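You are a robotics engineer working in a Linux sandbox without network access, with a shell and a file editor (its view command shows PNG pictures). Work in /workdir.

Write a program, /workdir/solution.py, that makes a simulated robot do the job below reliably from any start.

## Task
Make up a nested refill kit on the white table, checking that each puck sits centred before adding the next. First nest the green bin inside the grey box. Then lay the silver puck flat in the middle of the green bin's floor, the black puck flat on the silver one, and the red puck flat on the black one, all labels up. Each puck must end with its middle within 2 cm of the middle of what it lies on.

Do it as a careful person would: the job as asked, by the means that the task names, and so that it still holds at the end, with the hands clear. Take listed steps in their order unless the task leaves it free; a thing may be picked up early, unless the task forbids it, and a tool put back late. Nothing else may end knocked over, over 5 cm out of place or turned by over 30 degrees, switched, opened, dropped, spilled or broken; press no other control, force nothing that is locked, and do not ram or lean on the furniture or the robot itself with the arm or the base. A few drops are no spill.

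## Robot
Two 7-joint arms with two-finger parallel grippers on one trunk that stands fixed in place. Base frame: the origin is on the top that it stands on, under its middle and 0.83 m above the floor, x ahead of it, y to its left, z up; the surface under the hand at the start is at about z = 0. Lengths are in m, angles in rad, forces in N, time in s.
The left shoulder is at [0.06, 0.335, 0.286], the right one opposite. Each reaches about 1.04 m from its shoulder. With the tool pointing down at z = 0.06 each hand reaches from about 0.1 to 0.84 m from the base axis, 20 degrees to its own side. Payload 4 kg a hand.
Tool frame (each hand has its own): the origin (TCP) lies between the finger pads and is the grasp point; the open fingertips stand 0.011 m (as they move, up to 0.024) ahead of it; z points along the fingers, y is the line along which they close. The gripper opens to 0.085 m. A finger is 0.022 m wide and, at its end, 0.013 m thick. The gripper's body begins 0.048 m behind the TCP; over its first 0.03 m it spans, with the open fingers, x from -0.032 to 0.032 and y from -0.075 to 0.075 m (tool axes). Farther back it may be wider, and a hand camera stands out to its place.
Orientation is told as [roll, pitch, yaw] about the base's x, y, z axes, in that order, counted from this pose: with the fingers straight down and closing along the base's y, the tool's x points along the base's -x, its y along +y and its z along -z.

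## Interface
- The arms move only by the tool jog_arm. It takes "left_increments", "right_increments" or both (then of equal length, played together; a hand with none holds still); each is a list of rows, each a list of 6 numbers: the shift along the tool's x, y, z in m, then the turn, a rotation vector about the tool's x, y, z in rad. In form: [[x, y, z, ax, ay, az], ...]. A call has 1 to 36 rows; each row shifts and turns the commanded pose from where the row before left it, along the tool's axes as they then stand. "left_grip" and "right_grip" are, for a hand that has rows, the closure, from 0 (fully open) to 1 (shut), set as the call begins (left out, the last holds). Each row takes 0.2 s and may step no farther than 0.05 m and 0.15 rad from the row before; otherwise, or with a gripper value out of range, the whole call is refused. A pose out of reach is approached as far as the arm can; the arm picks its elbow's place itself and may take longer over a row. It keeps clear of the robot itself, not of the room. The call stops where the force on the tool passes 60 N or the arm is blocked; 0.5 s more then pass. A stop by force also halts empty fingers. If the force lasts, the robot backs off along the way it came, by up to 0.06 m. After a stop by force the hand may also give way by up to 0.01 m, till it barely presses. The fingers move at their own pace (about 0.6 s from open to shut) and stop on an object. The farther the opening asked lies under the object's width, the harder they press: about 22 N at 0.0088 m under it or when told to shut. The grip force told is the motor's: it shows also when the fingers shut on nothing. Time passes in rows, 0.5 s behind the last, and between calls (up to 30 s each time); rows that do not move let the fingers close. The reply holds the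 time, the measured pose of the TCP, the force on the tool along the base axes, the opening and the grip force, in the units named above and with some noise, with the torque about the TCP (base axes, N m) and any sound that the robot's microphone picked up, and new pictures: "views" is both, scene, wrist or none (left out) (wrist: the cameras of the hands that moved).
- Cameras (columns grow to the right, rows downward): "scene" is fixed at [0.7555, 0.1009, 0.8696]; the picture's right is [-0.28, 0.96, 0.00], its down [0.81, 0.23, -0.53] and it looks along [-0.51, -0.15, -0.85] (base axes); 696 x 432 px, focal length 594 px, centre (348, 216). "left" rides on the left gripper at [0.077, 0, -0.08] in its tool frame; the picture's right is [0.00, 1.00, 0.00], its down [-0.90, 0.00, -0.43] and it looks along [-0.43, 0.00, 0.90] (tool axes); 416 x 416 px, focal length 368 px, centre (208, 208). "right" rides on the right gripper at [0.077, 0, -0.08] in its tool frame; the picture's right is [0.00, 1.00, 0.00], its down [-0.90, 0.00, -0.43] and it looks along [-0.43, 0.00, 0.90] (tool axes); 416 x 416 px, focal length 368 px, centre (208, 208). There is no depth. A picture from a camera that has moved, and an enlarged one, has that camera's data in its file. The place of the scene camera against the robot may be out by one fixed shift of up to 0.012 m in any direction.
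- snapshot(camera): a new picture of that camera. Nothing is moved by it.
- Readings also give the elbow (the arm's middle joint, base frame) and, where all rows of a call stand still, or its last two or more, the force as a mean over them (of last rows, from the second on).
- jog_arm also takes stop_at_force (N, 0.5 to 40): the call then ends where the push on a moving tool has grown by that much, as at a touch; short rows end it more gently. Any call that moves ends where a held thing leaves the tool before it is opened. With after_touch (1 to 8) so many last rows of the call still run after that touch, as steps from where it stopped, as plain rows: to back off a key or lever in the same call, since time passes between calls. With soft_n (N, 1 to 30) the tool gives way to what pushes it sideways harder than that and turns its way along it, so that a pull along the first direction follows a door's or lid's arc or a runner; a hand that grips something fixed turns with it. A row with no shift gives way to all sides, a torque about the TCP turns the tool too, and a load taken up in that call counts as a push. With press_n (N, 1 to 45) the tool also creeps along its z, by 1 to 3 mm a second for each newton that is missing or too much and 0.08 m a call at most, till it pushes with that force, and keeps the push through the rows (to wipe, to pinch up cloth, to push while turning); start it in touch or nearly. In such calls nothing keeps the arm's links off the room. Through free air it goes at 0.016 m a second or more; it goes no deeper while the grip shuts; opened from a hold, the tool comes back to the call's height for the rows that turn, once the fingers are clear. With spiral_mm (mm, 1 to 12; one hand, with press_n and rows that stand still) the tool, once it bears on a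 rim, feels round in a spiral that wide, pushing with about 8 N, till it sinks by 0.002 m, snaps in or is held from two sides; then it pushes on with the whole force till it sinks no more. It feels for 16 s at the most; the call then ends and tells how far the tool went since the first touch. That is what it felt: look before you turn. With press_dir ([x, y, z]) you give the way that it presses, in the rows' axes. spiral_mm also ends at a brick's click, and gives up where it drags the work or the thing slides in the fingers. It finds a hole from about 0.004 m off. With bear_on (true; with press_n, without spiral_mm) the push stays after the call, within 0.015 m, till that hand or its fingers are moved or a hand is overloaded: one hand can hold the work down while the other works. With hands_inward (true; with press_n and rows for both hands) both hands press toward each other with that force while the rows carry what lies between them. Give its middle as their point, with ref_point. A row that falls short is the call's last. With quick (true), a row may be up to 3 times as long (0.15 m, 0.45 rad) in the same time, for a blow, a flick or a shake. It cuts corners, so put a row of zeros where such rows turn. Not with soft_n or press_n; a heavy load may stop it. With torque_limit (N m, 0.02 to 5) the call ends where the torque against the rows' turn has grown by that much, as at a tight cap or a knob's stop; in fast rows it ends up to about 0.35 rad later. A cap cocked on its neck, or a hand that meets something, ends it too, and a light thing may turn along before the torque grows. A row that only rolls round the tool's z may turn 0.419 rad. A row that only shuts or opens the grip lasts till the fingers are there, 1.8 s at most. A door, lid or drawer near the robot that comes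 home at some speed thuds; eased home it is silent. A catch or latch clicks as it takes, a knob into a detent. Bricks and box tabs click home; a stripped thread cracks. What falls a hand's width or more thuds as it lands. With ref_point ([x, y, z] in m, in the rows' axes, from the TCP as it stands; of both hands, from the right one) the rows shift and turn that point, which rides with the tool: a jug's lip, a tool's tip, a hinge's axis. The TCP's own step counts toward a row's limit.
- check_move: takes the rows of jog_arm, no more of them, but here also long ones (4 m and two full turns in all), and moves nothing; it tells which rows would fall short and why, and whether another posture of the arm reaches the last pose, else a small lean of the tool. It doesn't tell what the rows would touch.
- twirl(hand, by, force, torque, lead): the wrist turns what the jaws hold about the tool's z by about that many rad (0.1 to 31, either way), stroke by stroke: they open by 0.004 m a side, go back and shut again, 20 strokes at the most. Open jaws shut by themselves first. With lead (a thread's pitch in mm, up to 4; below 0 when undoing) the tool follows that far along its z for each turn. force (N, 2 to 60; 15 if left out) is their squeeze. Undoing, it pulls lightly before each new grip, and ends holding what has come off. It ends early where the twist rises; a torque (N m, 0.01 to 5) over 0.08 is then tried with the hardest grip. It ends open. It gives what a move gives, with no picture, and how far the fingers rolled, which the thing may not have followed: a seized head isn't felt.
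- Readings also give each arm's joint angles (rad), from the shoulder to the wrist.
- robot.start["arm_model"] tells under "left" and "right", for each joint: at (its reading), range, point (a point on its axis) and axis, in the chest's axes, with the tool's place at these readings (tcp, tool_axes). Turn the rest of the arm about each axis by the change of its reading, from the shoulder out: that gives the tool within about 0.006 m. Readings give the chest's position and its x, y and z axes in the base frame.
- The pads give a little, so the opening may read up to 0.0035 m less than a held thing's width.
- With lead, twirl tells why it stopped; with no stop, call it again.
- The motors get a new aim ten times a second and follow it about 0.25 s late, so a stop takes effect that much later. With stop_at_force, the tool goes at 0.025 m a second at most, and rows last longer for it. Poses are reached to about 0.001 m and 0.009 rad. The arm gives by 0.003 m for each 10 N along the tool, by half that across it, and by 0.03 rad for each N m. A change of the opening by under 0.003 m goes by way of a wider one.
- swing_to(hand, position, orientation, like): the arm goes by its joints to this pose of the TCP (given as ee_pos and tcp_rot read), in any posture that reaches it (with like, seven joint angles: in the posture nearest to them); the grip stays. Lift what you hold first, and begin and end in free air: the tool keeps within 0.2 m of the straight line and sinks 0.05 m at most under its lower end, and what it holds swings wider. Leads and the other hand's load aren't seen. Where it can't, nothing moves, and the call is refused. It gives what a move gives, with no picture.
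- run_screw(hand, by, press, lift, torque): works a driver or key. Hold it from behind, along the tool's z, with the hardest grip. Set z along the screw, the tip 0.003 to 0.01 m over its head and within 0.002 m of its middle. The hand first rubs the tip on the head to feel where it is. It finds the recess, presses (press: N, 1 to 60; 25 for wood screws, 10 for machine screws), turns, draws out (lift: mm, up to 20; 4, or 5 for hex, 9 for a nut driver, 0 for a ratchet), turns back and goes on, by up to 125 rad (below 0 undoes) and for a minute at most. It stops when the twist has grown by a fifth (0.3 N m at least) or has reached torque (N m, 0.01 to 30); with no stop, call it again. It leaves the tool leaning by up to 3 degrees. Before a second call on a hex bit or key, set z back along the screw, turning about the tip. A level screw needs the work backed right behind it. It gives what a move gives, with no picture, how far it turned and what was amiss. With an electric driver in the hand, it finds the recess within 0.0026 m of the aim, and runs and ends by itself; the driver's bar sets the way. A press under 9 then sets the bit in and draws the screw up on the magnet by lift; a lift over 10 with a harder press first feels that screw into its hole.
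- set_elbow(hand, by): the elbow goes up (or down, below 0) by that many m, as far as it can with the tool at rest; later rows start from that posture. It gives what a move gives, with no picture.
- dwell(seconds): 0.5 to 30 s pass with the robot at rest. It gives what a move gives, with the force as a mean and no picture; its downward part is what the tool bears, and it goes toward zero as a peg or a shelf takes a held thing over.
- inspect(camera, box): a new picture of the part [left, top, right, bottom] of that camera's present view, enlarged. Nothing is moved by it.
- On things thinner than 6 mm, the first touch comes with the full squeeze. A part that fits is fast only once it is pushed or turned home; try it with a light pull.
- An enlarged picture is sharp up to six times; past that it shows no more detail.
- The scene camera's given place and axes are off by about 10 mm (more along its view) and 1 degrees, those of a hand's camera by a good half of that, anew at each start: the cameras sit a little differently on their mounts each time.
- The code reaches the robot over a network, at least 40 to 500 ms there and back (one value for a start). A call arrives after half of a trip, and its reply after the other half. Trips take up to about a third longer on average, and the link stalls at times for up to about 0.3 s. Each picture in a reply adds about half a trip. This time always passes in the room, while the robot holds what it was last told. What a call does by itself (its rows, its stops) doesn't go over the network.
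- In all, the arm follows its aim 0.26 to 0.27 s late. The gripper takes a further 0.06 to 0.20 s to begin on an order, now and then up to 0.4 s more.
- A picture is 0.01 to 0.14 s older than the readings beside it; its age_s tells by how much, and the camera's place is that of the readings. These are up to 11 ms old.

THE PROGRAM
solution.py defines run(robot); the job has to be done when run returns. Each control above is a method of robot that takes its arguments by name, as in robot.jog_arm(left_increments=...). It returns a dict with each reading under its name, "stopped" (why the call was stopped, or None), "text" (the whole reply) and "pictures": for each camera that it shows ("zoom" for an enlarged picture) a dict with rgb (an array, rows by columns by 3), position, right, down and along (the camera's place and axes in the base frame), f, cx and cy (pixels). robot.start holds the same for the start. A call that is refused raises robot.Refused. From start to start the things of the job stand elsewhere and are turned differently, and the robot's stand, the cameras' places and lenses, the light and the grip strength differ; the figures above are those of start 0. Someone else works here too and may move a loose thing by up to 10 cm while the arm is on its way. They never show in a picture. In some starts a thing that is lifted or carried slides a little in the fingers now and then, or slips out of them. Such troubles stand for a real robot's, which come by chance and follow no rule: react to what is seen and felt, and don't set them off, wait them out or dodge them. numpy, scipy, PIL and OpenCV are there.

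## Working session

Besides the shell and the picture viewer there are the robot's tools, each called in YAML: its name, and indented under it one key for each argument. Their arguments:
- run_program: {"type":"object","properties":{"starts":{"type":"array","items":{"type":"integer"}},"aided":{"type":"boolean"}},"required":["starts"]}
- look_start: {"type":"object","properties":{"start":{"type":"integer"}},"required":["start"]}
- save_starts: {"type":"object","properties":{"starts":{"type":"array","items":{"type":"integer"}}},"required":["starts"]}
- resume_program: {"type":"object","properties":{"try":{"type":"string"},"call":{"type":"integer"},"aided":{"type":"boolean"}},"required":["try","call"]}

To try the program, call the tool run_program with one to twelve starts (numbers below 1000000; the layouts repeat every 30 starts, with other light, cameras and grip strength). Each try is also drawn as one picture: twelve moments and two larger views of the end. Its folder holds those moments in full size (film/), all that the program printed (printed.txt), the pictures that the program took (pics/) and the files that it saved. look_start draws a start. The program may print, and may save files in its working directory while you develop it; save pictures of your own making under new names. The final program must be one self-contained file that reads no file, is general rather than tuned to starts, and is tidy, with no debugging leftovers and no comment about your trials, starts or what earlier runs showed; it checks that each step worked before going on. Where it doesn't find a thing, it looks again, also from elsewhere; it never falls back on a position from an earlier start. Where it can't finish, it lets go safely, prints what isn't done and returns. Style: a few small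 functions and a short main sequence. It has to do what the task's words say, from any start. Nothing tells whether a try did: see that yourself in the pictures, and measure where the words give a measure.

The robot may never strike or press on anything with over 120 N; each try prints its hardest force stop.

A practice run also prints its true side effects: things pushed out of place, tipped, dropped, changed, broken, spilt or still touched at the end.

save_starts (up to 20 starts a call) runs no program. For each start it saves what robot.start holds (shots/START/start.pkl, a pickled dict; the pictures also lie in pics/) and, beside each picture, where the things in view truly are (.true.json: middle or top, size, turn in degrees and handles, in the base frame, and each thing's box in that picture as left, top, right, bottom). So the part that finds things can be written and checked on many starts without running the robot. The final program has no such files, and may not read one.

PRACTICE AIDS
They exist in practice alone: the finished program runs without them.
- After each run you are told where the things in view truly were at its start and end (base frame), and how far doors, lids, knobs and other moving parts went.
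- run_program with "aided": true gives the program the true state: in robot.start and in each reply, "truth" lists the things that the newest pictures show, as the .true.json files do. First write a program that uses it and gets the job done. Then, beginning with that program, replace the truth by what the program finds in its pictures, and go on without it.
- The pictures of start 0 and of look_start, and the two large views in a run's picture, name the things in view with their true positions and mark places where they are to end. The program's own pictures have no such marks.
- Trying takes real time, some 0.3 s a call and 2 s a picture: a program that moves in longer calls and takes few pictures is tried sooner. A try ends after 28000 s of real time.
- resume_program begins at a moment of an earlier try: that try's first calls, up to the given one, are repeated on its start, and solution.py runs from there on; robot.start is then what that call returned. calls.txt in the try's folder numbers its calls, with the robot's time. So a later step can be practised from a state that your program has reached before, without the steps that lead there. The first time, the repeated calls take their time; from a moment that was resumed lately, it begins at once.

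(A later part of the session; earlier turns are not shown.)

```bash
cd /workdir && cat build.sh && wc -l src/* dev/*.py && cat src/a_base.py src/b_arm.py src/c_clear.py
```

```text
#!/bin/bash
cd /workdir; cat src/a_base.py src/b_arm.py src/c_clear.py src/d_see.py src/d_find.py src/e_job.py "$@" > solution.py; python3 -m pyflakes solution.py 2>/dev/null; python3 -c "import ast;ast.parse(open('solution.py').read())"; wc solution.py
    98 src/a_base.py
   104 src/b_arm.py
   112 src/c_clear.py
   234 src/d_find.py
   222 src/d_see.py
    37 src/d_truth.py
   416 src/e_job.py
    30 dev/binfit.py
    27 dev/cal.py
    15 dev/calpads.py
     9 dev/dbg.py
    14 dev/grid.py
    29 dev/kin0.py
    12 dev/lay.py
    44 dev/lib0.py
    34 dev/mast.py
   130 dev/mock.py
    13 dev/mont.py
    24 dev/ortho.py
    12 dev/sheet.py
     8 dev/show.py
    12 dev/t1.py
     8 dev/t10.py
    34 dev/t11.py
    24 dev/t12.py
    11 dev/t13.py
    19 dev/t14.py
    29 dev/t15.py
     7 dev/t2.py
    28 dev/t20.py
    12 dev/t21.py
    11 dev/t22.py
    13 dev/t23.py
    12 dev/t24.py
    14 dev/t25.py
    34 dev/t26.py
     7 dev/t27.py
    44 dev/t28.py
     9 dev/t29.py
    15 dev/t3.py
    28 dev/t30.py
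    32 dev/t4.py
     6 dev/t5.py
    13 dev/t6.py
     8 dev/t7.py
    28 dev/t8.py
    19 dev/t9.py
    11 dev/t_plan.py
     3 dev/tv.py
    48 dev/vlib.py
    67 dev/z_debug.py
    41 dev/z_flip.py
  2271 total
"""Nest the green bin in the grey box, then stack the silver, black and red pucks in the bin.

Poses are 4x4 matrices in the base frame; most functions take whole arrays of them.
"""
from collections import namedtuple
from itertools import dropwhile, product

import cv2
import numpy as np
from scipy import ndimage, special
from scipy.spatial import ConvexHull
from scipy.spatial.transform import Rotation

PUCKS = ("silver", "black", "red")
BASES = {"bin": "box", "silver": "bin", "black": "silver", "red": "black"}  # what goes on what, in this order
PUCK_R, PUCK_H = 0.019, 0.019
BOX_FLOOR, BIN_FLOOR, BIN_H = 0.004, 0.003, 0.072
STACK_SHIFT = 0.009  # toward the bin's low front, so that the knuckles clear its back wall
OPEN = 0.085
TURNS = np.radians(np.arange(0, 360, 12))
LEANS = np.arange(-32, 33, 8)
MAP_STEP = 0.005
HIGH = 0.40  # above everything on the table
LOW = 0.07  # the last look is taken from this far above a grasp
TOUCH = 4  # N
MOST_STEPS = 60
DOWN = np.diag([-1.0, 1, -1, 1])  # the tool's axes at orientation [0, 0, 0]

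# The TCP's height when passing, how far the thing may sag in the fingers, and the grip's widths before, on and off it.
Handling = namedtuple("Handling", "hover sag openings held release")
HANDLING = {"bin": Handling(0.21, 0.03, (0.04,), (0.0005, 0.02), 0.024)}
HANDLING.update(dict.fromkeys(PUCKS, Handling(0.15, 0.012, (0.066, 0.052), (0.015, 0.044), 0.045)))


class Trouble(Exception):
    """A step did not work out."""


# ---------------------------------------------------------------- geometry

def pose(x=0.0, y=0.0, z=0.0, yaw=0.0, pitch=0.0):
    x, y, z, yaw, pitch = np.broadcast_arrays(x, y, z, yaw, pitch)
    out = np.tile(np.eye(4), x.shape + (1, 1))
    turn = Rotation.from_euler("ZY", np.stack([yaw.ravel(), pitch.ravel()], -1))
    out[..., :3, :3] = turn.as_matrix().reshape(x.shape + (3, 3))
    out[..., :3, 3] = np.stack([x, y, z], -1)
    return out


def grid(*ranges):
    """Poses for all combinations of x, y, z, yaw and pitch."""
    return pose(*np.meshgrid(*ranges, indexing="ij")).reshape(-1, 4, 4)


def place(frames, points):
    """Points given in these frames, in the base frame."""
    return points @ np.swapaxes(frames[..., :3, :3], -1, -2) + frames[..., None, :3, 3]


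def raised(frames, by):
    return pose(z=by) @ frames


def step(a, b):
    """Shift and rotation vector from pose a to pose b, in a's axes."""
    change = np.linalg.inv(a) @ b
    return np.r_[change[:3, 3], Rotation.from_matrix(change[:3, :3]).as_rotvec()]


def gap(a, b):
    """Level distance between poses."""
    return np.linalg.norm(a[..., :2, 3] - b[..., :2, 3], axis=-1)


def unlike(a, b):
    """A distance between poses that counts their turn too."""
    return np.linalg.norm(a[..., :3, 3] - b[..., :3, 3], axis=-1) + 0.04 * np.linalg.norm(a[..., :3, :3] - b[..., :3, :3], axis=(-1, -2))


def heading(frame):
    return np.arctan2(frame[1, 0], frame[0, 0])


def label_up(frame):
    """1 for a puck that lies label up, 0 on its edge, -1 label down."""
    return round(frame[2, 2])


def line(a, b, stride=0.03, turn=0.13):
    """Poses along the straight way from a to b, without a itself."""
    whole = step(a, b)
    count = int(max(np.linalg.norm(whole[:3]) / stride, np.linalg.norm(whole[3:]) / turn)) + 1
    parts = np.arange(1, count + 1)[:, None] / count * whole
    out = np.tile(np.eye(4), (count, 1, 1))
    out[:, :3, :3], out[:, :3, 3] = Rotation.from_rotvec(parts[:, 3:]).as_matrix(), parts[:, :3]
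    return a @ out


# ---------------------------------------------------------------- arms

class Arm:
    """One arm: its kinematics, its newest readings and the pose that it was last told."""

    def __init__(self, robot, name):
        model, chest = robot.start["arm_model"][name], np.array(robot.start["chest position"])
        self.robot, self.name, self.side = robot, name, 1 if name == "left" else -1
        self.zero, self.limits = np.array(model["at"]), np.array(model["range"])
        self.points, self.axes = model["point"] + chest, np.array(model["axis"])
        self.axes /= np.linalg.norm(self.axes, axis=1, keepdims=True)
        self.twists = np.zeros((7, 4, 4))
        self.twists[:, :3, :3] = np.cross(np.eye(3), self.axes[:, None])
        self.twists[:, :3, 3] = np.cross(self.points, self.axes)
        self.tool = pose(*(model["tcp"] + chest))
        self.tool[:3, :3] = np.transpose(model["tool_axes"])
        self.base = pose(*self.points[0, :2])
        self.bearings, self.rest = ((-1.9, 1.9), 1.0) if name == "left" else ((-0.5, 1.9), -0.2)
        self.read(robot.start)
        self.aim = self.at

    def read(self, reply):
        self.at = pose(*reply[self.name + "_ee_pos"])
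        self.at[:3, :3] = Rotation.from_euler("xyz", reply[self.name + "_tcp_rot"]).as_matrix() @ DOWN[:3, :3]
        self.joints = np.array(reply[self.name + "_joint angles"])
        self.width = reply[self.name + "_width"]

    def forward(self, joints):
        """Tool poses, and the point and axis of each joint, for rows of joint angles."""
        frames, points, axes = np.tile(np.eye(4), (len(joints), 1, 1)), [], []
        for twist, point, axis, angle in zip(self.twists, self.points, self.axes, (joints - self.zero).T):
            points.append(frames[:, :3, :3] @ point + frames[:, :3, 3])
            axes.append(frames[:, :3, :3] @ axis)
            angle = angle[:, None, None]
            frames = frames @ (np.eye(4) + np.sin(angle) * twist + (1 - np.cos(angle)) * (twist @ twist))
        return frames @ self.tool, np.stack(points, 1), np.stack(axes, 1)

    def inverse(self, tools):
        """Elbow-up joint angles for tool poses, and their room to the limits (below 0: out of reach)."""
        wrist = tools[:, :3, 3] - 0.31 * tools[:, :3, 2] - self.points[0]
        joints = np.tile([0, 0.4, 0, 1.7, 0, 1.0, 0], (len(tools), 1))
        joints[:, 0] = np.arctan2(wrist[:, 1], wrist[:, 0]) * np.sign(self.axes[0, 2])
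        for count in range(20):
            now, points, axes = self.forward(joints)
            turn = Rotation.from_matrix(tools[:, :3, :3] @ now[:, :3, :3].transpose(0, 2, 1)).as_rotvec()
            error = np.c_[tools[:, :3, 3] - now[:, :3, 3], turn]
            if count == 0:
                joints[:, 6] = np.sum(turn * axes[:, 6], 1)
                continue
            rates = np.concatenate([np.cross(axes, now[:, None, :3, 3] - points), axes], 2)
            rates[:, 2] = 0
            change = (rates @ np.linalg.solve(rates.transpose(0, 2, 1) @ rates + 1e-4 * np.eye(6), error[..., None]))[..., 0]
            joints += change / np.maximum(1, np.abs(change).max(1, keepdims=True) / 0.4)
        joints = (joints + np.pi) % (2 * np.pi) - np.pi
        spare = np.array([[0.3, 0.1, 0, 0.3, 1.4, 0.1, 0.2], [0.3, 0.1, 0, 0.07, 1.4, 0.1, 0.2]])
        room = np.minimum(joints - self.limits[:, 0] - spare[0], self.limits[:, 1] - spare[1] - joints).min(1)
        return joints, np.where(np.abs(error).max(1) < 1e-3, room, -1)

    def jog(self, path, width=None, touch=None):
        """Follow a path of poses; with touch, up to a push of so many N. Tells whether that push came."""
        options = {} if width is None else {self.name + "_grip": float(1 - width / OPEN)}
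        if touch:
            options["stop_at_force"] = touch
        for first in range(0, len(path), 36):
            part = np.concatenate([self.aim[None], path[first:first + 36]])
            rows = [step(a, b).tolist() for a, b in zip(part, part[1:])]
            reply = self.robot.jog_arm(**{self.name + "_increments": rows}, **options)
            self.read(reply)
            self.aim = part[-1]
            miss = np.abs(step(self.at, self.aim))
            if reply["stopped"] or miss[:3].max() > 0.008 or miss[3:].max() > 0.04:
                self.aim = self.at
                if touch and "as much as was asked" in (reply["stopped"] or ""):
                    return True
                raise Trouble(reply["stopped"] or f"the {self.name} hand fell short")
        return False

    def move(self, goal, touch=None, stride=0.03):
        return self.jog(line(self.aim, goal, stride), touch=touch)

    def grip(self, width):
        try:
            self.jog(self.aim[None], width)
        except Trouble:  # the news of a slip can cut the first call short
            self.jog(self.aim[None], width)

    def lift_elbow(self):
        if abs(self.joints[2]) > 0.5:
            self.read(self.robot.set_elbow(hand=self.name, by=0.2))

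    def swing(self, goal):
        """Go by the joints into the elbow-up posture at this pose."""
        angles = Rotation.from_matrix((goal @ DOWN)[:3, :3]).as_euler("xyz")
        try:
            reply = self.robot.swing_to(hand=self.name, position=goal[:3, 3].tolist(), orientation=angles.tolist(),
                                        like=self.inverse(goal[None])[0][0].tolist())
        except self.robot.Refused as refusal:
            raise Trouble(str(refusal)) from refusal
        self.read(reply)
        self.aim = self.at if reply["stopped"] else goal
        if reply["stopped"]:
            raise Trouble(reply["stopped"])


# ---------------------------------------------------------------- clearance

Solid = namedtuple("Solid", "frame half radius")  # a box with these half sizes, grown round its z by the radius

WALLS = {  # middle and half sizes, in the thing's own frame
    "box": [((s * 0.0665, 0, 0.03), (0.0035, 0.1, 0.03)) for s in (-1, 1)]
    + [((0, s * 0.0965, 0.03), (0.07, 0.0035, 0.03)) for s in (-1, 1)],
    "bin": [((-0.002, s * 0.0498, 0.036), (0.058, 0.0015, 0.036)) for s in (-1, 1)]
    + [((0.054, 0, 0.036), (0.0013, 0.05, 0.035)), ((0.059, 0, 0.063), (0.0063, 0.05, 0.008)),
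       ((-0.058, 0, 0.018), (0.007, 0.05, 0.018))],
    "binder": [((0, 0, 0.165), (0.155, 0.051, 0.165))],
}


def rod(a, b, radius):
    a, along = np.array(a), np.subtract(b, a)
    frame = pose(*(a + along / 2), np.arctan2(along[1], along[0]), np.arctan2(np.hypot(*along[:2]), along[2]))
    return Solid(frame, (0, 0, np.linalg.norm(along) / 2), radius)


MAST = [rod((0, 0, 0), (0, 0, 0.09), 0.054), rod((0, 0, 0.1), (-0.2, 0, 1.0), 0.026),
        Solid(pose(-0.022, 0, 0.1), (0.094, 0.025, 0.022), 0.005)]


def solids_of(name, frame):
    if name in PUCKS:
        return [Solid(frame, (0, 0, PUCK_H / 2), PUCK_R)]
    return [Solid(frame @ pose(*middle), half, 0) for middle, half in WALLS[name]]


def tip_reach(width):
    """How far the fingertips stand ahead of the TCP at this opening."""
    return np.sqrt(0.0575 ** 2 - (width / 2 - 0.0057) ** 2) - 0.0333


def hand_balls(width):
    """Balls (x, y, z, radius in the tool frame) that cover the fingers, the hand and its cameras."""
    finger = [(0.0065, 0.004), (0.0065, 0.012), (0.0075, 0.022), (0.008, 0.032), (0.016, 0.041), (0.023, 0.042), (0.029, 0.042)]
    balls = [(x, s * (width / 2 + out), tip_reach(width) - up, 0.0065)
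             for s in (-1, 1) for out, up in finger for x in ((-0.005, 0.005) if up < 0.03 else (-0.008, 0.008))]
    balls += [(0, s * y, z, r) for s in (-1, 1)
              for y, z, r in ((0.062, -0.064, 0.014), (0.06, -0.085, 0.016), (0.035, -0.07, 0.022))]
    balls += [(0, 0, z, 0.046) for z in np.linspace(-0.105, -0.31, 6)]
    balls += [(-0.042, 0, -0.092, 0.022), (0.077, 0, -0.097, 0.022), (0.06, 0.025, -0.15, 0.03), (0.06, -0.025, -0.15, 0.03)]
    return np.array(balls)


def load_balls(name, grasp):
    """Balls that cover a thing held with this grasp (the tool's pose in the thing's frame)."""
    points, radius = (np.array(list(product(np.linspace(-0.055, 0.055, 5), np.linspace(-0.04, 0.04, 4), (0.012, 0.06)))), 0.012) \
        if name == "bin" else (np.zeros((1, 3)), PUCK_R)
    return np.c_[place(np.linalg.inv(grasp), points), np.full(len(points), radius)]


def distance(solid, points):
    """How far points lie outside the solid."""
    x, y, z = np.moveaxis(np.maximum(np.abs((points - solid.frame[:3, 3]) @ solid.frame[:3, :3]) - solid.half, 0), -1, 0)
    return np.hypot(np.maximum(np.hypot(x, y) - solid.radius, 0), z)


def clearances(arm, joints, balls, solids):
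    """For each row of joint angles, the room between the arm and each solid, its own foot and the table."""
    tools, points, _ = arm.forward(joints)
    share = np.linspace(0, 1, 6)[:, None]
    links = [points[:, None, 3] + share * part * (points[:, None, end] - points[:, None, 3]) for end, part in ((5, 0.9), (1, 0.5))]
    hand = place(tools, balls[:, :3])
    centres, radii = np.concatenate([hand, *links], 1), np.r_[balls[:, 3], np.full(12, 0.05)]
    rooms = [distance(solid, centres) - radii for solid in solids]
    rooms.append(distance(rod(arm.base[:3, 3], arm.points[1], 0.062), hand) - balls[:, 3])
    rooms.append((hand[..., 2] - balls[:, 3] - 0.005)[:, balls[:, 2] < -0.05])
    return np.stack([room.min(1) for room in rooms], 1)


def column_cost(arm, tools, width, solids, top):
    """Joint angles at these tool poses, and the cost of going straight down to each from the height top."""
    shape, tools = tools.shape[:-2], tools.reshape(-1, 4, 4)
    joints, cost, balls = np.zeros((len(tools), 7)), np.zeros(len(tools)), hand_balls(width)
    for share in (0, 1, 0.12, 0.25, 0.4, 0.6):
        alive = np.flatnonzero(np.isfinite(cost))
        if len(alive):
            angles, spare = arm.inverse(raised(tools[alive], share * np.maximum(top - tools[alive, 2, 3], 0)))
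            if share == 0:
                joints[alive] = angles
            rooms = np.c_[clearances(arm, angles, balls, solids), 0.08 * spare + 0.005 * np.sign(spare)]
            good = (rooms.min(1) > 0) & (np.abs(angles - joints[alive]).max(1) < 1.5)
            cost[alive] = np.where(good, np.maximum(cost[alive], np.exp(-rooms / 0.008).sum(1)), np.inf)
    return joints.reshape(shape + (7,)), cost.reshape(shape)


def route(arm, start, goal, balls, solids):
    """A clear path between tool poses: straight up, across by the joints, straight down. None if there is none."""
    best, best_cost, share = None, np.inf, 0.5 - 0.5 * np.cos(np.linspace(0, np.pi, 25))[:, None]
    for height in (0.15, 0.21, 0.3, HIGH, HIGH + 0.07):
        ends = np.array([raised(end, max(0, height - end[2, 3])) for end in (start, goal)])
        (first, last), spare = arm.inverse(ends)
        for lead in (1, 0.4, 2.5) if spare.min() > -0.06 else ():
            joints = first + share ** np.r_[lead, np.ones(5), lead] * (last - first)
            rooms = clearances(arm, joints, balls, solids)
            cost = np.exp(-rooms / 0.025).sum(1).max() + height + 0.1 * (lead != 1)
            if cost < best_cost and np.all(rooms > np.minimum(rooms[0] - 0.001, 0)):
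                best, best_cost = np.array([start, *arm.forward(joints)[0][:-1], ends[1], goal]), cost
    return best


def paced(corners):
    """Poses along a path through these corners, as far apart as a row may step, and closer at its ends."""
    fine = np.concatenate([corners[:1], *(line(a, b, 0.003, 0.01) for a, b in zip(corners, corners[1:]))])
    steps = np.array([step(a, b) for a, b in zip(fine, fine[1:])])
    done = np.cumsum(np.maximum(np.linalg.norm(steps[:, :3], axis=1) / 0.044, np.linalg.norm(steps[:, 3:], axis=1) / 0.132))
    marks = np.linspace(0, done[-1], int(done[-1]) + 2)
    marks = np.r_[marks[1] / 3, marks[1:-1], marks[-1] - marks[1] / 3, marks[-1]]
    return fine[1:][np.searchsorted(done, marks)]
```

```bash
cd /workdir && cat src/d_see.py
```

```text
# ---------------------------------------------------------------- shapes

def block(xs, ys, zs):
    return np.array(list(product(xs, ys, zs)))


def ring(radius, z, count=20):
    angles = 2 * np.pi * np.arange(count) / count
    return np.c_[radius * np.cos(angles), radius * np.sin(angles), np.full(count, z)]


def rounded(x, y, z):
    return np.r_[block((-x, x), (0.005 - y, y - 0.005), [z]), block((0.005 - x, x - 0.005), (-y, y), [z])]


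def bin_parts():
    """The corners of the bin's body, its two side walls and its back lip."""
    side = ((-0.052, 0), (0.0554, 0), (0.0554, BIN_H), (-0.065, 0.036), (-0.051, BIN_H))
    spans = ((side[:4], (-0.051, 0.051)), (side, (0.048, 0.051)), (side, (-0.048, -0.051)))
    parts = [np.array([(x, y, z) for x, z in profile for y in ys]) for profile, ys in spans]
    return parts + [block((0.055, 0.065), (-0.047, 0.047), (0.057, 0.0705))]


def finger_parts(width):
    """Convex parts that cover the fingers with some margin."""
    tip, half = tip_reach(width), width / 2
    sizes = ((0.0125, half - 0.0015, half + 0.009, -0.001, 0.04), (0.01, half, half + 0.016, 0.008, 0.04),
             (0.014, half, half + 0.04, 0.038, 0.06), (0.02, 0, half + 0.01, 0.055, 0.06))
    return [block((-x, x), (s * inner, s * outer), (tip - front, tip - back))
            for s in (-1, 1) for x, inner, outer, front, back in sizes]


Edges = namedtuple("Edges", "points tangents faces lengths")


def edges_of(corners, spacing=0.02):
    """Short pieces of a convex part's edges, each with the two faces that meet in it."""
    hull, pieces = ConvexHull(corners), []
    for face, corner in product(range(len(hull.simplices)), range(3)):
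        faces = hull.equations[[face, hull.neighbors[face, corner]], :3]
        if face < hull.neighbors[face, corner] and faces[0] @ faces[1] < 0.999:
            a, b = hull.points[np.delete(hull.simplices[face], corner)]
            length, tangent = np.linalg.norm(b - a), np.cross(*faces)
            count = int(length / spacing) + 1
            pieces += [(a + (b - a) * (i + 0.5) / count, tangent / np.linalg.norm(tangent), faces, length / count)
                       for i in range(count)]
    return Edges(*(np.array(column, np.float32) for column in zip(*pieces)))


def pad_edges(width):
    """The edges of the finger pads near their tips."""
    tip = tip_reach(width) - 0.0015
    pads = [block((-0.011, 0.011), (s * width / 2, s * (width / 2 + 0.0075)), (tip - 0.037, tip)) for s in (-1, 1)]
    edges = Edges(*map(np.concatenate, zip(*(edges_of(pad, 0.005) for pad in pads))))
    return Edges(*(column[edges.points[:, 2] > tip - 0.02] for column in edges))


BIN_PARTS, BINDER_PARTS = bin_parts(), [block((-0.1425, 0.1425), (-0.039, 0.039), (0, 0.318))]
PUCK_CORNERS = np.r_[ring(PUCK_R, PUCK_H / 2), ring(PUCK_R, -PUCK_H / 2)]
PUCK_EDGES, BOX_EDGES = edges_of(PUCK_CORNERS), edges_of(np.r_[rounded(0.065, 0.0955, 0), rounded(0.07, 0.1, 0.06)])
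FACE = np.array([point for point in block(*[np.linspace(-0.015, 0.015, 13)] * 2, [PUCK_H / 2]) if np.hypot(*point[:2]) < 0.0165])


# ---------------------------------------------------------------- pictures

def table_points(spacing):
    return np.stack(np.meshgrid(np.arange(-0.1, 0.76, spacing), np.arange(-0.75, 1.1, spacing), 0), -1)[:, :, 0]


class View:
    """A picture, white-balanced, and its camera."""

    def __init__(self, picture):
        rgb = cv2.GaussianBlur(picture["rgb"].astype(np.float32), (0, 0), 0.7)
        pale = rgb[rgb.min(2) > np.maximum(0.7 * rgb.max(2), 90)]
        white = np.median(pale, 0) if len(pale) > 5000 else np.ones(3, np.float32)
        self.rgb = rgb * white.mean() / white
        self.colour, self.shade = np.log(self.rgb + 25), np.log(self.rgb.mean(2) + 25)
        self.table_shade = np.percentile(self.shade, 80)
        self.frame = pose(*picture["position"])
        self.frame[:3, :3] = np.transpose([picture[axis] for axis in ("right", "down", "along")])
        self.focus, self.centre = np.float32(picture["f"]), np.float32([picture["cx"], picture["cy"]]) - 0.5
        self.scale = self.focus / max(self.frame[2, 3] - 0.02, 0.1)  # pixels per m on the table
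        self.paper = cv2.GaussianBlur(self.rgb.min(2), (0, 0), np.sqrt(max((0.0014 * self.scale) ** 2 - 1, 0.01)))
        self.hidden = np.zeros(self.shade.shape, bool)

    def pixels(self, frames, points):
        seen = place(np.float32(np.linalg.inv(self.frame) @ frames), np.float32(points))
        return self.centre + self.focus * seen[..., :2] / np.maximum(seen[..., 2:], 0.005)

    def sample(self, image, frames, points, border=cv2.BORDER_CONSTANT):
        """The image's values at these points of each frame; NaN outside of the picture."""
        return cv2.remap(np.float32(image), self.pixels(frames, points), None, cv2.INTER_LINEAR, None, border, (np.nan,) * 4)

    def silhouettes(self, frames, parts, margin=0):
        """For each frame, a mask of the pixels that these convex parts cover."""
        for corners in zip(*(np.int32(16 * (self.pixels(frames, part) + margin)) for part in parts)):
            mask = np.zeros(np.add(self.shade.shape, 2 * margin), np.uint8)
            for part in corners:
                cv2.fillConvexPoly(mask, cv2.convexHull(part), 1, shift=4)
            yield mask

    def mask(self, frame, parts, margin=0):
        return next(self.silhouettes(frame[None], parts, margin)) > 0

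    def tint(self, channel, least):
        """From 0 to 1, how clearly each pixel is red, green or blue."""
        own, rest = self.rgb[..., channel], np.delete(self.rgb, channel, 2).max(2)
        return np.clip(((own - rest) / (own + 20) - least) / 0.1, 0, 1)

    def cluttered(self):
        """The pixels that show something else than the bare table."""
        sharp = cv2.morphologyEx(self.colour, cv2.MORPH_GRADIENT, np.ones((3, 3))).max(2) > 0.15
        return sharp | (np.ptp(self.colour, axis=2) > 0.3) | (self.shade < max(self.table_shade - 0.8, 4.5))

    def places(self, z, spacing, wanted):
        """Poses at this height over the table that show where the mask is set."""
        points = table_points(spacing)
        return pose(*points[self.sample(wanted, pose(z=z)[None], points) > 0][:, :2].T, z)


# ---------------------------------------------------------------- fitting

def slides(size):
    return grid((0, -size, size), (0, -size, size), 0, 0, 0)


def shifts(size):
    return grid(*[(0, -size, size)] * 3, 0, 0)


def swivels(size):
    return np.concatenate([pose(pivot, yaw=[-14 * size, 14 * size]) @ pose(-pivot) for pivot in (-0.14, 0, 0.14)])


def level_moves(size):
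    return np.concatenate([slides(size), swivels(size)])


def edge_moves(size):
    """Level moves in the frame of a puck that stands on its edge."""
    return pose(pitch=-np.pi / 2) @ np.concatenate([slides(size), pose(yaw=[-60 * size, 60 * size])]) @ pose(pitch=np.pi / 2)


def climb(score, frames, size, moves, finest=0.0003):
    """Improve each of the poses by ever smaller moves. Gives the poses, the best first, and their scores."""
    frames, values = frames.copy(), np.zeros(len(frames))
    while size > finest:
        moving = np.arange(len(frames))
        for _ in range(8):
            if len(moving):
                tried = frames[moving, None] @ moves(size)
                scores = score(tried.reshape(-1, 4, 4), size).reshape(len(moving), -1)
                frames[moving], values[moving] = tried[np.arange(len(moving)), scores.argmax(1)], scores.max(1)
                moving = moving[scores.argmax(1) > 0]
        size /= 2
    return frames[np.argsort(-values)], -np.sort(-values)


def in_parts(function, frames):
    """The function's values for any number of poses."""
    return np.concatenate([np.zeros(0), *(function(frames[first:first + 1000]) for first in range(0, len(frames), 1000))])


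def peaks(function, frames, count, apart):
    """The poses with the highest values above 0 that do not lie close together."""
    chosen, values = [], np.nan_to_num(in_parts(function, frames))
    while len(chosen) < count and values.max(initial=0) > 0:
        chosen.append(frames[values.argmax()])
        values = np.where(unlike(frames, chosen[-1]) < apart, 0, values)
    return np.reshape(chosen, (-1, 4, 4))


def darker(across):
    """Rules for an edge. They are given the image at so many steps outward of it."""
    return 1.3 * np.tanh(np.maximum(across(1) - across(-1), 0) / 0.3) - 0.3


def different(across):
    return 1.5 * np.tanh(np.abs(across(1) - across(-1)).max(-1) / 0.1) - 0.5


def crisp(across):
    inner, middle, outer = np.abs(np.diff([across(steps) for steps in (-3.5, -1.2, 1.2, 3.5)], axis=0)).max(-1)
    return np.tanh((middle - np.maximum(inner, outer)) / 0.06)


def bare_outside(across):
    return 1 - np.maximum(across(2), across(3))


def match(view, image, edges, rule, frames, reach):
    """For each pose of a part: the length of its outline that the image bears out, that is in view, and in all."""
    rays = edges.points - np.float32(np.linalg.inv(frames) @ view.frame[:, 3])[:, None, :3]
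    front = [np.sum(rays * edges.faces[:, face], -1) < 0 for face in (0, 1)]
    side = np.float32(front[1]) - front[0]
    if rule in (different, crisp):  # sharp edges count also where they are not part of the outline
        side += front[0] & front[1] & (np.sum(edges.faces[:, 0] * edges.faces[:, 1], 1) < 0.5)
    across = np.cross(edges.tangents, rays)
    span, depth = np.linalg.norm(across, axis=-1), np.linalg.norm(rays, axis=-1)
    outward = across * (side * np.maximum(reach, 1.2 * depth / view.focus) / (span + 1e-9))[..., None]
    agreement = rule(lambda steps: view.sample(image, frames, edges.points + steps * outward))
    lengths = np.abs(side) * edges.lengths * span / depth
    return np.nansum(lengths * agreement, 1), np.sum(lengths * np.isfinite(agreement), 1), lengths.sum(1)


def edge_share(view, edges, frames, reach, rule=different, image=None):
    """The share of a part's edges for which the rule holds, by default that they show as a change of colour."""
    found, _, whole = match(view, view.colour if image is None else image, edges, rule, frames, reach)
    return found / whole


def camera_shift(sightings):
    """How far a hand's camera sits off its told place, along the tool's axes, by where its pictures show the pads."""
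    def score(frames, reach=0.0015):
        return np.mean([edge_share(view, pads, tool @ frames, reach) for view, tool, pads in sightings], 0)

    seeds = peaks(score, grid(*[np.linspace(-0.021, 0.021, 15)] * 3, 0, 0), 20, 0.001)
    frames, values = climb(score, seeds, 0.0016, shifts)
    return -frames[0, :3, 3] if values.max(initial=0) > 0.6 else np.zeros(3)
```

```bash
cd /workdir && cat src/d_find.py
```

```text
# ---------------------------------------------------------------- finding things

Sighting = namedtuple("Sighting", "frame merit")  # from a merit of 1 on it is believed
TRUST = 0.7  # added to the merit where the thing is known to be


def strayed(frames, known):
    """A slight preference for the known pose, to settle what a part view leaves open."""
    return 0 if known is None else np.minimum(unlike(frames, known), 0.05)


def fit_silhouette(view, parts, colour, hidden, z, known):
    """The pose in which the parts cover most of this colour and little else, how well they do, and their share in view."""
    colour = colour * ~hidden
    weights, mass = np.float32(2 * colour - ~hidden), cv2.blur(colour, (41, 41))
    spots = view.places(z + parts[0][:, 2].max() / 2, 0.01, mass > 0.2)
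    spots = peaks(lambda frames: view.sample(mass, frames, np.zeros((1, 3)))[:, 0], spots, 2, 0.12)
    if not len(spots):
        return None, 0, 0
    seeds = np.concatenate([grid(*spot[:2, 3], z, np.radians(np.arange(0, 360, 30)), 0) for spot in spots])
    if known is not None:
        seeds = np.concatenate([seeds, [pose(*known[:2, 3], z, heading(known))]])

    def score(frames, _):
        sums = [cv2.mean(weights, mask)[0] * cv2.countNonZero(mask) for mask in view.silhouettes(frames, parts)]
        return np.array(sums) / colour.sum() - 0.2 * strayed(frames, known)

    rough = climb(score, seeds, 0.016, level_moves, 0.005)[0]
    best = climb(score, np.concatenate([rough[:3], rough[0] @ swivels(0.02)]), 0.004, level_moves)[0][0]
    mask, (blobs, _) = view.mask(best, parts) & ~hidden, ndimage.label(ndimage.binary_fill_holes(colour > 0.5) & ~hidden)
    blob = np.isin(blobs, blobs[mask]) & (blobs > 0)
    return best, np.sum(mask & blob) / (np.sum(mask | blob) + 1), mask.sum() / (view.mask(best, parts, 400).sum() + 1)


def inside(frame, box, margin=0.0):
    return np.all(np.abs((np.linalg.inv(box) @ frame)[..., :2, 3]) < np.add((0.07, 0.1), margin), -1)


def find_bin(view, things):
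    green, hidden, known, box = view.tint(1, 0.08), view.hidden, things.get("bin"), things.get("box", pose(9))
    nested = known is not None and inside(known, box)
    if nested:
        eye = (np.linalg.inv(box) @ view.frame)[:2, 3]
        near_walls = [middle + block(*[(-1, 1)] * 3) * half for middle, half in WALLS["box"] if (eye - middle[:2]) @ middle[:2] > 0]
        hidden = hidden | (view.mask(box, near_walls) & (green < 0.5)) if near_walls else hidden
    frame, purity, share = fit_silhouette(view, BIN_PARTS, green, hidden, BOX_FLOOR * nested, known)
    if frame is not None:
        frame[2, 3] = BOX_FLOOR * inside(frame, box)
    return Sighting(frame, 20 * (purity - 0.8) * share)


def find_binder(view, things):
    blue = cv2.morphologyEx(np.uint8((view.tint(2, 0.02) > 0.5) & ~view.hidden), cv2.MORPH_OPEN, np.ones((5, 5)))
    blobs, hull = ndimage.label(cv2.dilate(blue, np.ones((31, 31))))[0] * blue, np.zeros(blue.shape, np.float32)
    if blobs.any():
        largest = np.uint8(blobs == np.bincount(blobs[blobs > 0]).argmax())
        cv2.fillConvexPoly(hull, cv2.convexHull(cv2.findNonZero(largest)), 1)
    frame, purity, share = fit_silhouette(view, BINDER_PARTS, hull, view.hidden, 0, None)
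    return Sighting(frame, 400 * (purity - 0.85) * share)


def find_box(view, things):
    covered = cv2.dilate(np.uint8(view.hidden | (view.tint(1, 0.08) + view.tint(2, 0.1) > 0.5)), np.ones((5, 5)))
    image, known = np.where(covered, np.nan, np.minimum(view.shade, view.table_shade - 0.1)), things.get("box")
    spots = raised(view.places(0.03, 0.015, ~view.hidden), -0.03)
    if known is not None:
        spots = np.concatenate([spots, known @ grid(*[np.linspace(-0.105, 0.105, 15)] * 2, 0, 0, 0)])

    def score(frames, reach=0.01):
        return match(view, image, BOX_EDGES, darker, frames, max(reach, 0.002))[0] - strayed(frames, known) + 1

    seeds = (spots[:, None] @ pose(yaw=np.radians(np.arange(-90, 90, 15)))).reshape(-1, 4, 4)
    frames, _ = climb(score, peaks(score, seeds, 30, 0.001), 0.008, level_moves)
    if not len(frames):
        return Sighting(None, 0)
    (found,), (visible,), _ = np.add(match(view, image, BOX_EDGES, darker, frames[:1], 0.01), match(
        view, np.where(covered[..., None], np.nan, view.colour), BOX_EDGES, different, frames[:1], 0.002))
    return Sighting(frames[0], (found - 0.3 * visible) / 0.34)


def flattened(patches):
    """Samples of a puck's face, relative to their mean and without their slope."""
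    plane = np.float32(np.linalg.qr(FACE)[0])
    return (patches - patches @ plane @ plane.T) / (patches.mean(-1, keepdims=True) + 10)


def label_patterns():
    """The labelled face (paper with a code square over a line of text), turned all ways, on dark to bright bodies."""
    x, y, _ = np.moveaxis(place(pose(yaw=TURNS), FACE), -1, 0)

    def patch(middle, wide, high):
        return special.ndtr((wide - np.abs(x)) / 0.0014) * special.ndtr((high - np.abs(y - middle)) / 0.0014)

    paper, ink = patch(0, 0.0092, 0.0123), 0.38 * patch(0.0037, 0.0046, 0.0047) + 0.3 * patch(-0.0077, 0.0072, 0.0025)
    looks = [(1, body) for body in (0.1, 0.3, 0.5, 0.7, 0.85, 1, 1.2)] + [(0.55, body) for body in (0.9, 1, 1.1)]
    return np.float32(flattened(200 * np.concatenate([paper - dark * ink + body * (1 - paper) for dark, body in looks])))


LABELS = label_patterns()


def label_likeness(patches):
    flat = flattened(patches)
    likeness = 2 * flat @ LABELS.T / (np.sum(flat ** 2, 1)[:, None] + np.sum(LABELS ** 2, 1))
    return likeness.max(1) * np.minimum(patches.max(1) / 150, 1)


def puck_places(view, things, height, spacing, wanted):
    """Where the middle of a puck may be: so high over the table, or in the bin on up to two other pucks."""
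    table, span = view.places(height, spacing, wanted), np.arange(-0.04, 0.041, spacing)
    if "box" in things:
        table[:, 2, 3] += BOX_FLOOR * inside(table, things["box"])
    if "bin" not in things:
        return [table]
    return [table[gap(table, things["bin"]) > 0.055]] + [
        things["bin"] @ grid(span, span, BIN_FLOOR + height + level * PUCK_H, 0, 0) for level in range(3)]


def labelled_pucks(view, things):
    """Sightings of pucks that lie label up."""
    busy = (cv2.morphologyEx(view.paper, cv2.MORPH_GRADIENT, np.ones((int(0.016 * view.scale),) * 2)) > 12) & ~view.hidden

    def label(frames):
        return label_likeness(view.sample(view.paper, frames, FACE, cv2.BORDER_REPLICATE))

    def score(frames, reach):
        return label(frames) + 0.4 * edge_share(view, PUCK_EDGES, frames, max(reach, 0.0007))

    seeds = [peaks(label, places, count, 0.012) for places, count in zip(puck_places(view, things, PUCK_H / 2, 0.0025, busy), (20, 3, 3, 3))]
    seeds += [things[name][None] for name in PUCKS if name in things and label_up(things[name]) > 0]
    return [Sighting(frame, (value - 0.75) / 0.3) for frame, value in zip(*climb(score, np.concatenate(seeds), 0.0012, slides, 0.0002))]


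def tumbled_pucks(view, things, known, lost):
    """Sightings of pucks that lie label down or stand on edge, by their outline: at the known place, or anywhere if lost."""
    crowd = np.where(view.hidden, 0.5, cv2.dilate(np.uint8(view.cluttered()), np.ones((int(0.004 * view.scale),) * 2)))

    def alone(frames):
        return edge_share(view, PUCK_EDGES, frames, 0.004, bare_outside, crowd)

    def score(frames, reach=0.002):
        return sum(edge_share(view, PUCK_EDGES, frames, max(reach, 0.0007), rule) for rule in (different, crisp)) + alone(frames)

    spots = [pose(*known[:2, 3], known[2, 3] - (0 if label_up(known) else PUCK_R - PUCK_H / 2))]
    if lost:
        busy = cv2.dilate(np.uint8(crowd > 0.5), np.ones((int(0.026 * view.scale),) * 2))
        for places, count in zip(puck_places(view, things, PUCK_H / 2, 0.004, busy), (8, 1, 1, 1)):
            spots += list(peaks(lambda frames: edge_share(view, PUCK_EDGES, frames, 0.004) + alone(frames) - 0.5, places, count, 0.015))
    span, turns = np.linspace(-0.012, 0.012, 7), np.arctan2(known[1, 2], known[0, 2]) + np.radians(np.arange(-80, 81, 20))
    fits = []
    for offsets, moves, least in ((grid(span, span, 0, 0, np.pi), slides, 0.33),
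                                  (grid(span, span, PUCK_R - PUCK_H / 2, turns, np.pi / 2), edge_moves, 0.55)):
        frames, values = climb(score, np.concatenate([peaks(score, spot @ offsets, 3, 0.001) for spot in spots]), 0.002, moves, 0.0002)
        fits += [(value, Sighting(frame, min(((value + alone(frame[None])[0]) / 2 - 1) / least, 1.01))) for frame, value in zip(frames, values)]
    return [sighting for _, sighting in sorted(fits, key=lambda fit: -fit[0])]


def colour_name(view, frame, things):
    """Which puck this is. In the bin a side shows green, but there it is known which of them was laid where."""
    side, up = ring(PUCK_R, 0), label_up(frame)
    side = side[np.argsort(side @ (np.linalg.inv(frame) @ view.frame)[:3, 3])[-5:]]
    top, side = (np.median(view.sample(view.rgb, frame[None], part, cv2.BORDER_REPLICATE)[0], 0)
                 for part in (ring(0.016, up * PUCK_H / 2) if up else side, side))
    if top[0] > 1.25 * top[1:].max() + 8:
        return "red"
    white = view.sample(view.paper, frame[None], FACE, cv2.BORDER_REPLICATE).max() if up > 0 else np.exp(view.table_shade) - 25
    tone = (top + side).mean() / 2 / white
    if "bin" in things and gap(frame, things["bin"]) < 0.055:
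        tone = top.mean() / white + 0.12 * (expected(frame, things.get("silver")) - expected(frame, things.get("black")))
    return "black" if tone < 0.45 else "silver"


def expected(frame, known):
    """1 if a thing in this pose lies as it was known to, else 0."""
    return int(known is not None and gap(frame, known) < 0.02 and abs((frame - known)[2, 3]) < 0.008 and label_up(frame) == label_up(known))


def find_puck(view, things, name, lost):
    """The best sighting of this puck that does not lie under a better one in the picture."""
    def trusted(sighting):
        return sighting.merit + TRUST * expected(sighting.frame, things.get(colour_name(view, sighting.frame, things)))

    def sightings():
        yield from sorted(labelled_pucks(view, things), key=trusted, reverse=True)
        known = things.get(name, pose(z=-1))
        if lost or label_up(known) < 1:
            yield from tumbled_pucks(view, things, known, lost)

    taken = np.zeros_like(view.hidden)
    for sighting in (sighting for sighting in sightings() if trusted(sighting) > 1):
        mask = view.mask(sighting.frame, [PUCK_CORNERS])
        if colour_name(view, sighting.frame, things) == name and np.sum(mask & ~taken) > 0.5 * mask.sum():
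            return sighting
        taken |= mask
    return Sighting(None, 0)


def find(view, things, name, lost=False):
    """A sighting of the thing; one at its known place needs less to be believed."""
    finders = {"box": find_box, "bin": find_bin, "binder": find_binder}
    frame, merit = finders[name](view, things) if name in finders else find_puck(view, things, name, lost)
    return Sighting(frame, 0 if frame is None else merit + TRUST * expected(frame, things.get(name)))


class Eyes:
    """The cameras, and a map of where the table is not bare."""

    def __init__(self, robot):
        self.robot, self.clutter = robot, np.ones(table_points(MAP_STEP).shape[:2])
        self.pad_views, self.shifts = {"left": [], "right": []}, {}

    def view(self, arm, load):
        if arm is None:
            return View(self.robot.snapshot(camera="scene")["pictures"]["scene"])
        picture = self.robot.snapshot(camera=arm.name)["pictures"][arm.name]
        if len(self.pad_views[arm.name]) < 4 and not load:
            self.pad_views[arm.name].append((View(picture), arm.at, pad_edges(arm.width)))
            self.shifts[arm.name] = camera_shift(self.pad_views[arm.name])
        view = View(picture)
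        view.frame[:3, 3] += arm.at[:3, :3] @ self.shifts[arm.name]
        view.hidden = view.mask(arm.at, finger_parts(arm.width))
        if load:
            view.hidden |= view.mask(arm.at @ np.linalg.inv(load.grasp), BIN_PARTS if load.name == "bin" else [1.15 * PUCK_CORNERS])
        elif arm.at[2, 3] > 0.14:
            seen = view.sample(np.where(view.hidden, np.nan, view.cluttered()), pose(z=0.01)[None], table_points(MAP_STEP))
            self.clutter = np.where(np.isnan(seen), self.clutter, seen)
        return view

    def clutter_near(self, points, reach):
        """From 0 to 1, how much of the table around these points is not bare."""
        cells = np.moveaxis((points - table_points(MAP_STEP)[0, 0])[..., 1::-1] / MAP_STEP, -1, 0)
        return ndimage.map_coordinates(ndimage.gaussian_filter(self.clutter, reach / MAP_STEP), cells, order=1, cval=1)
```

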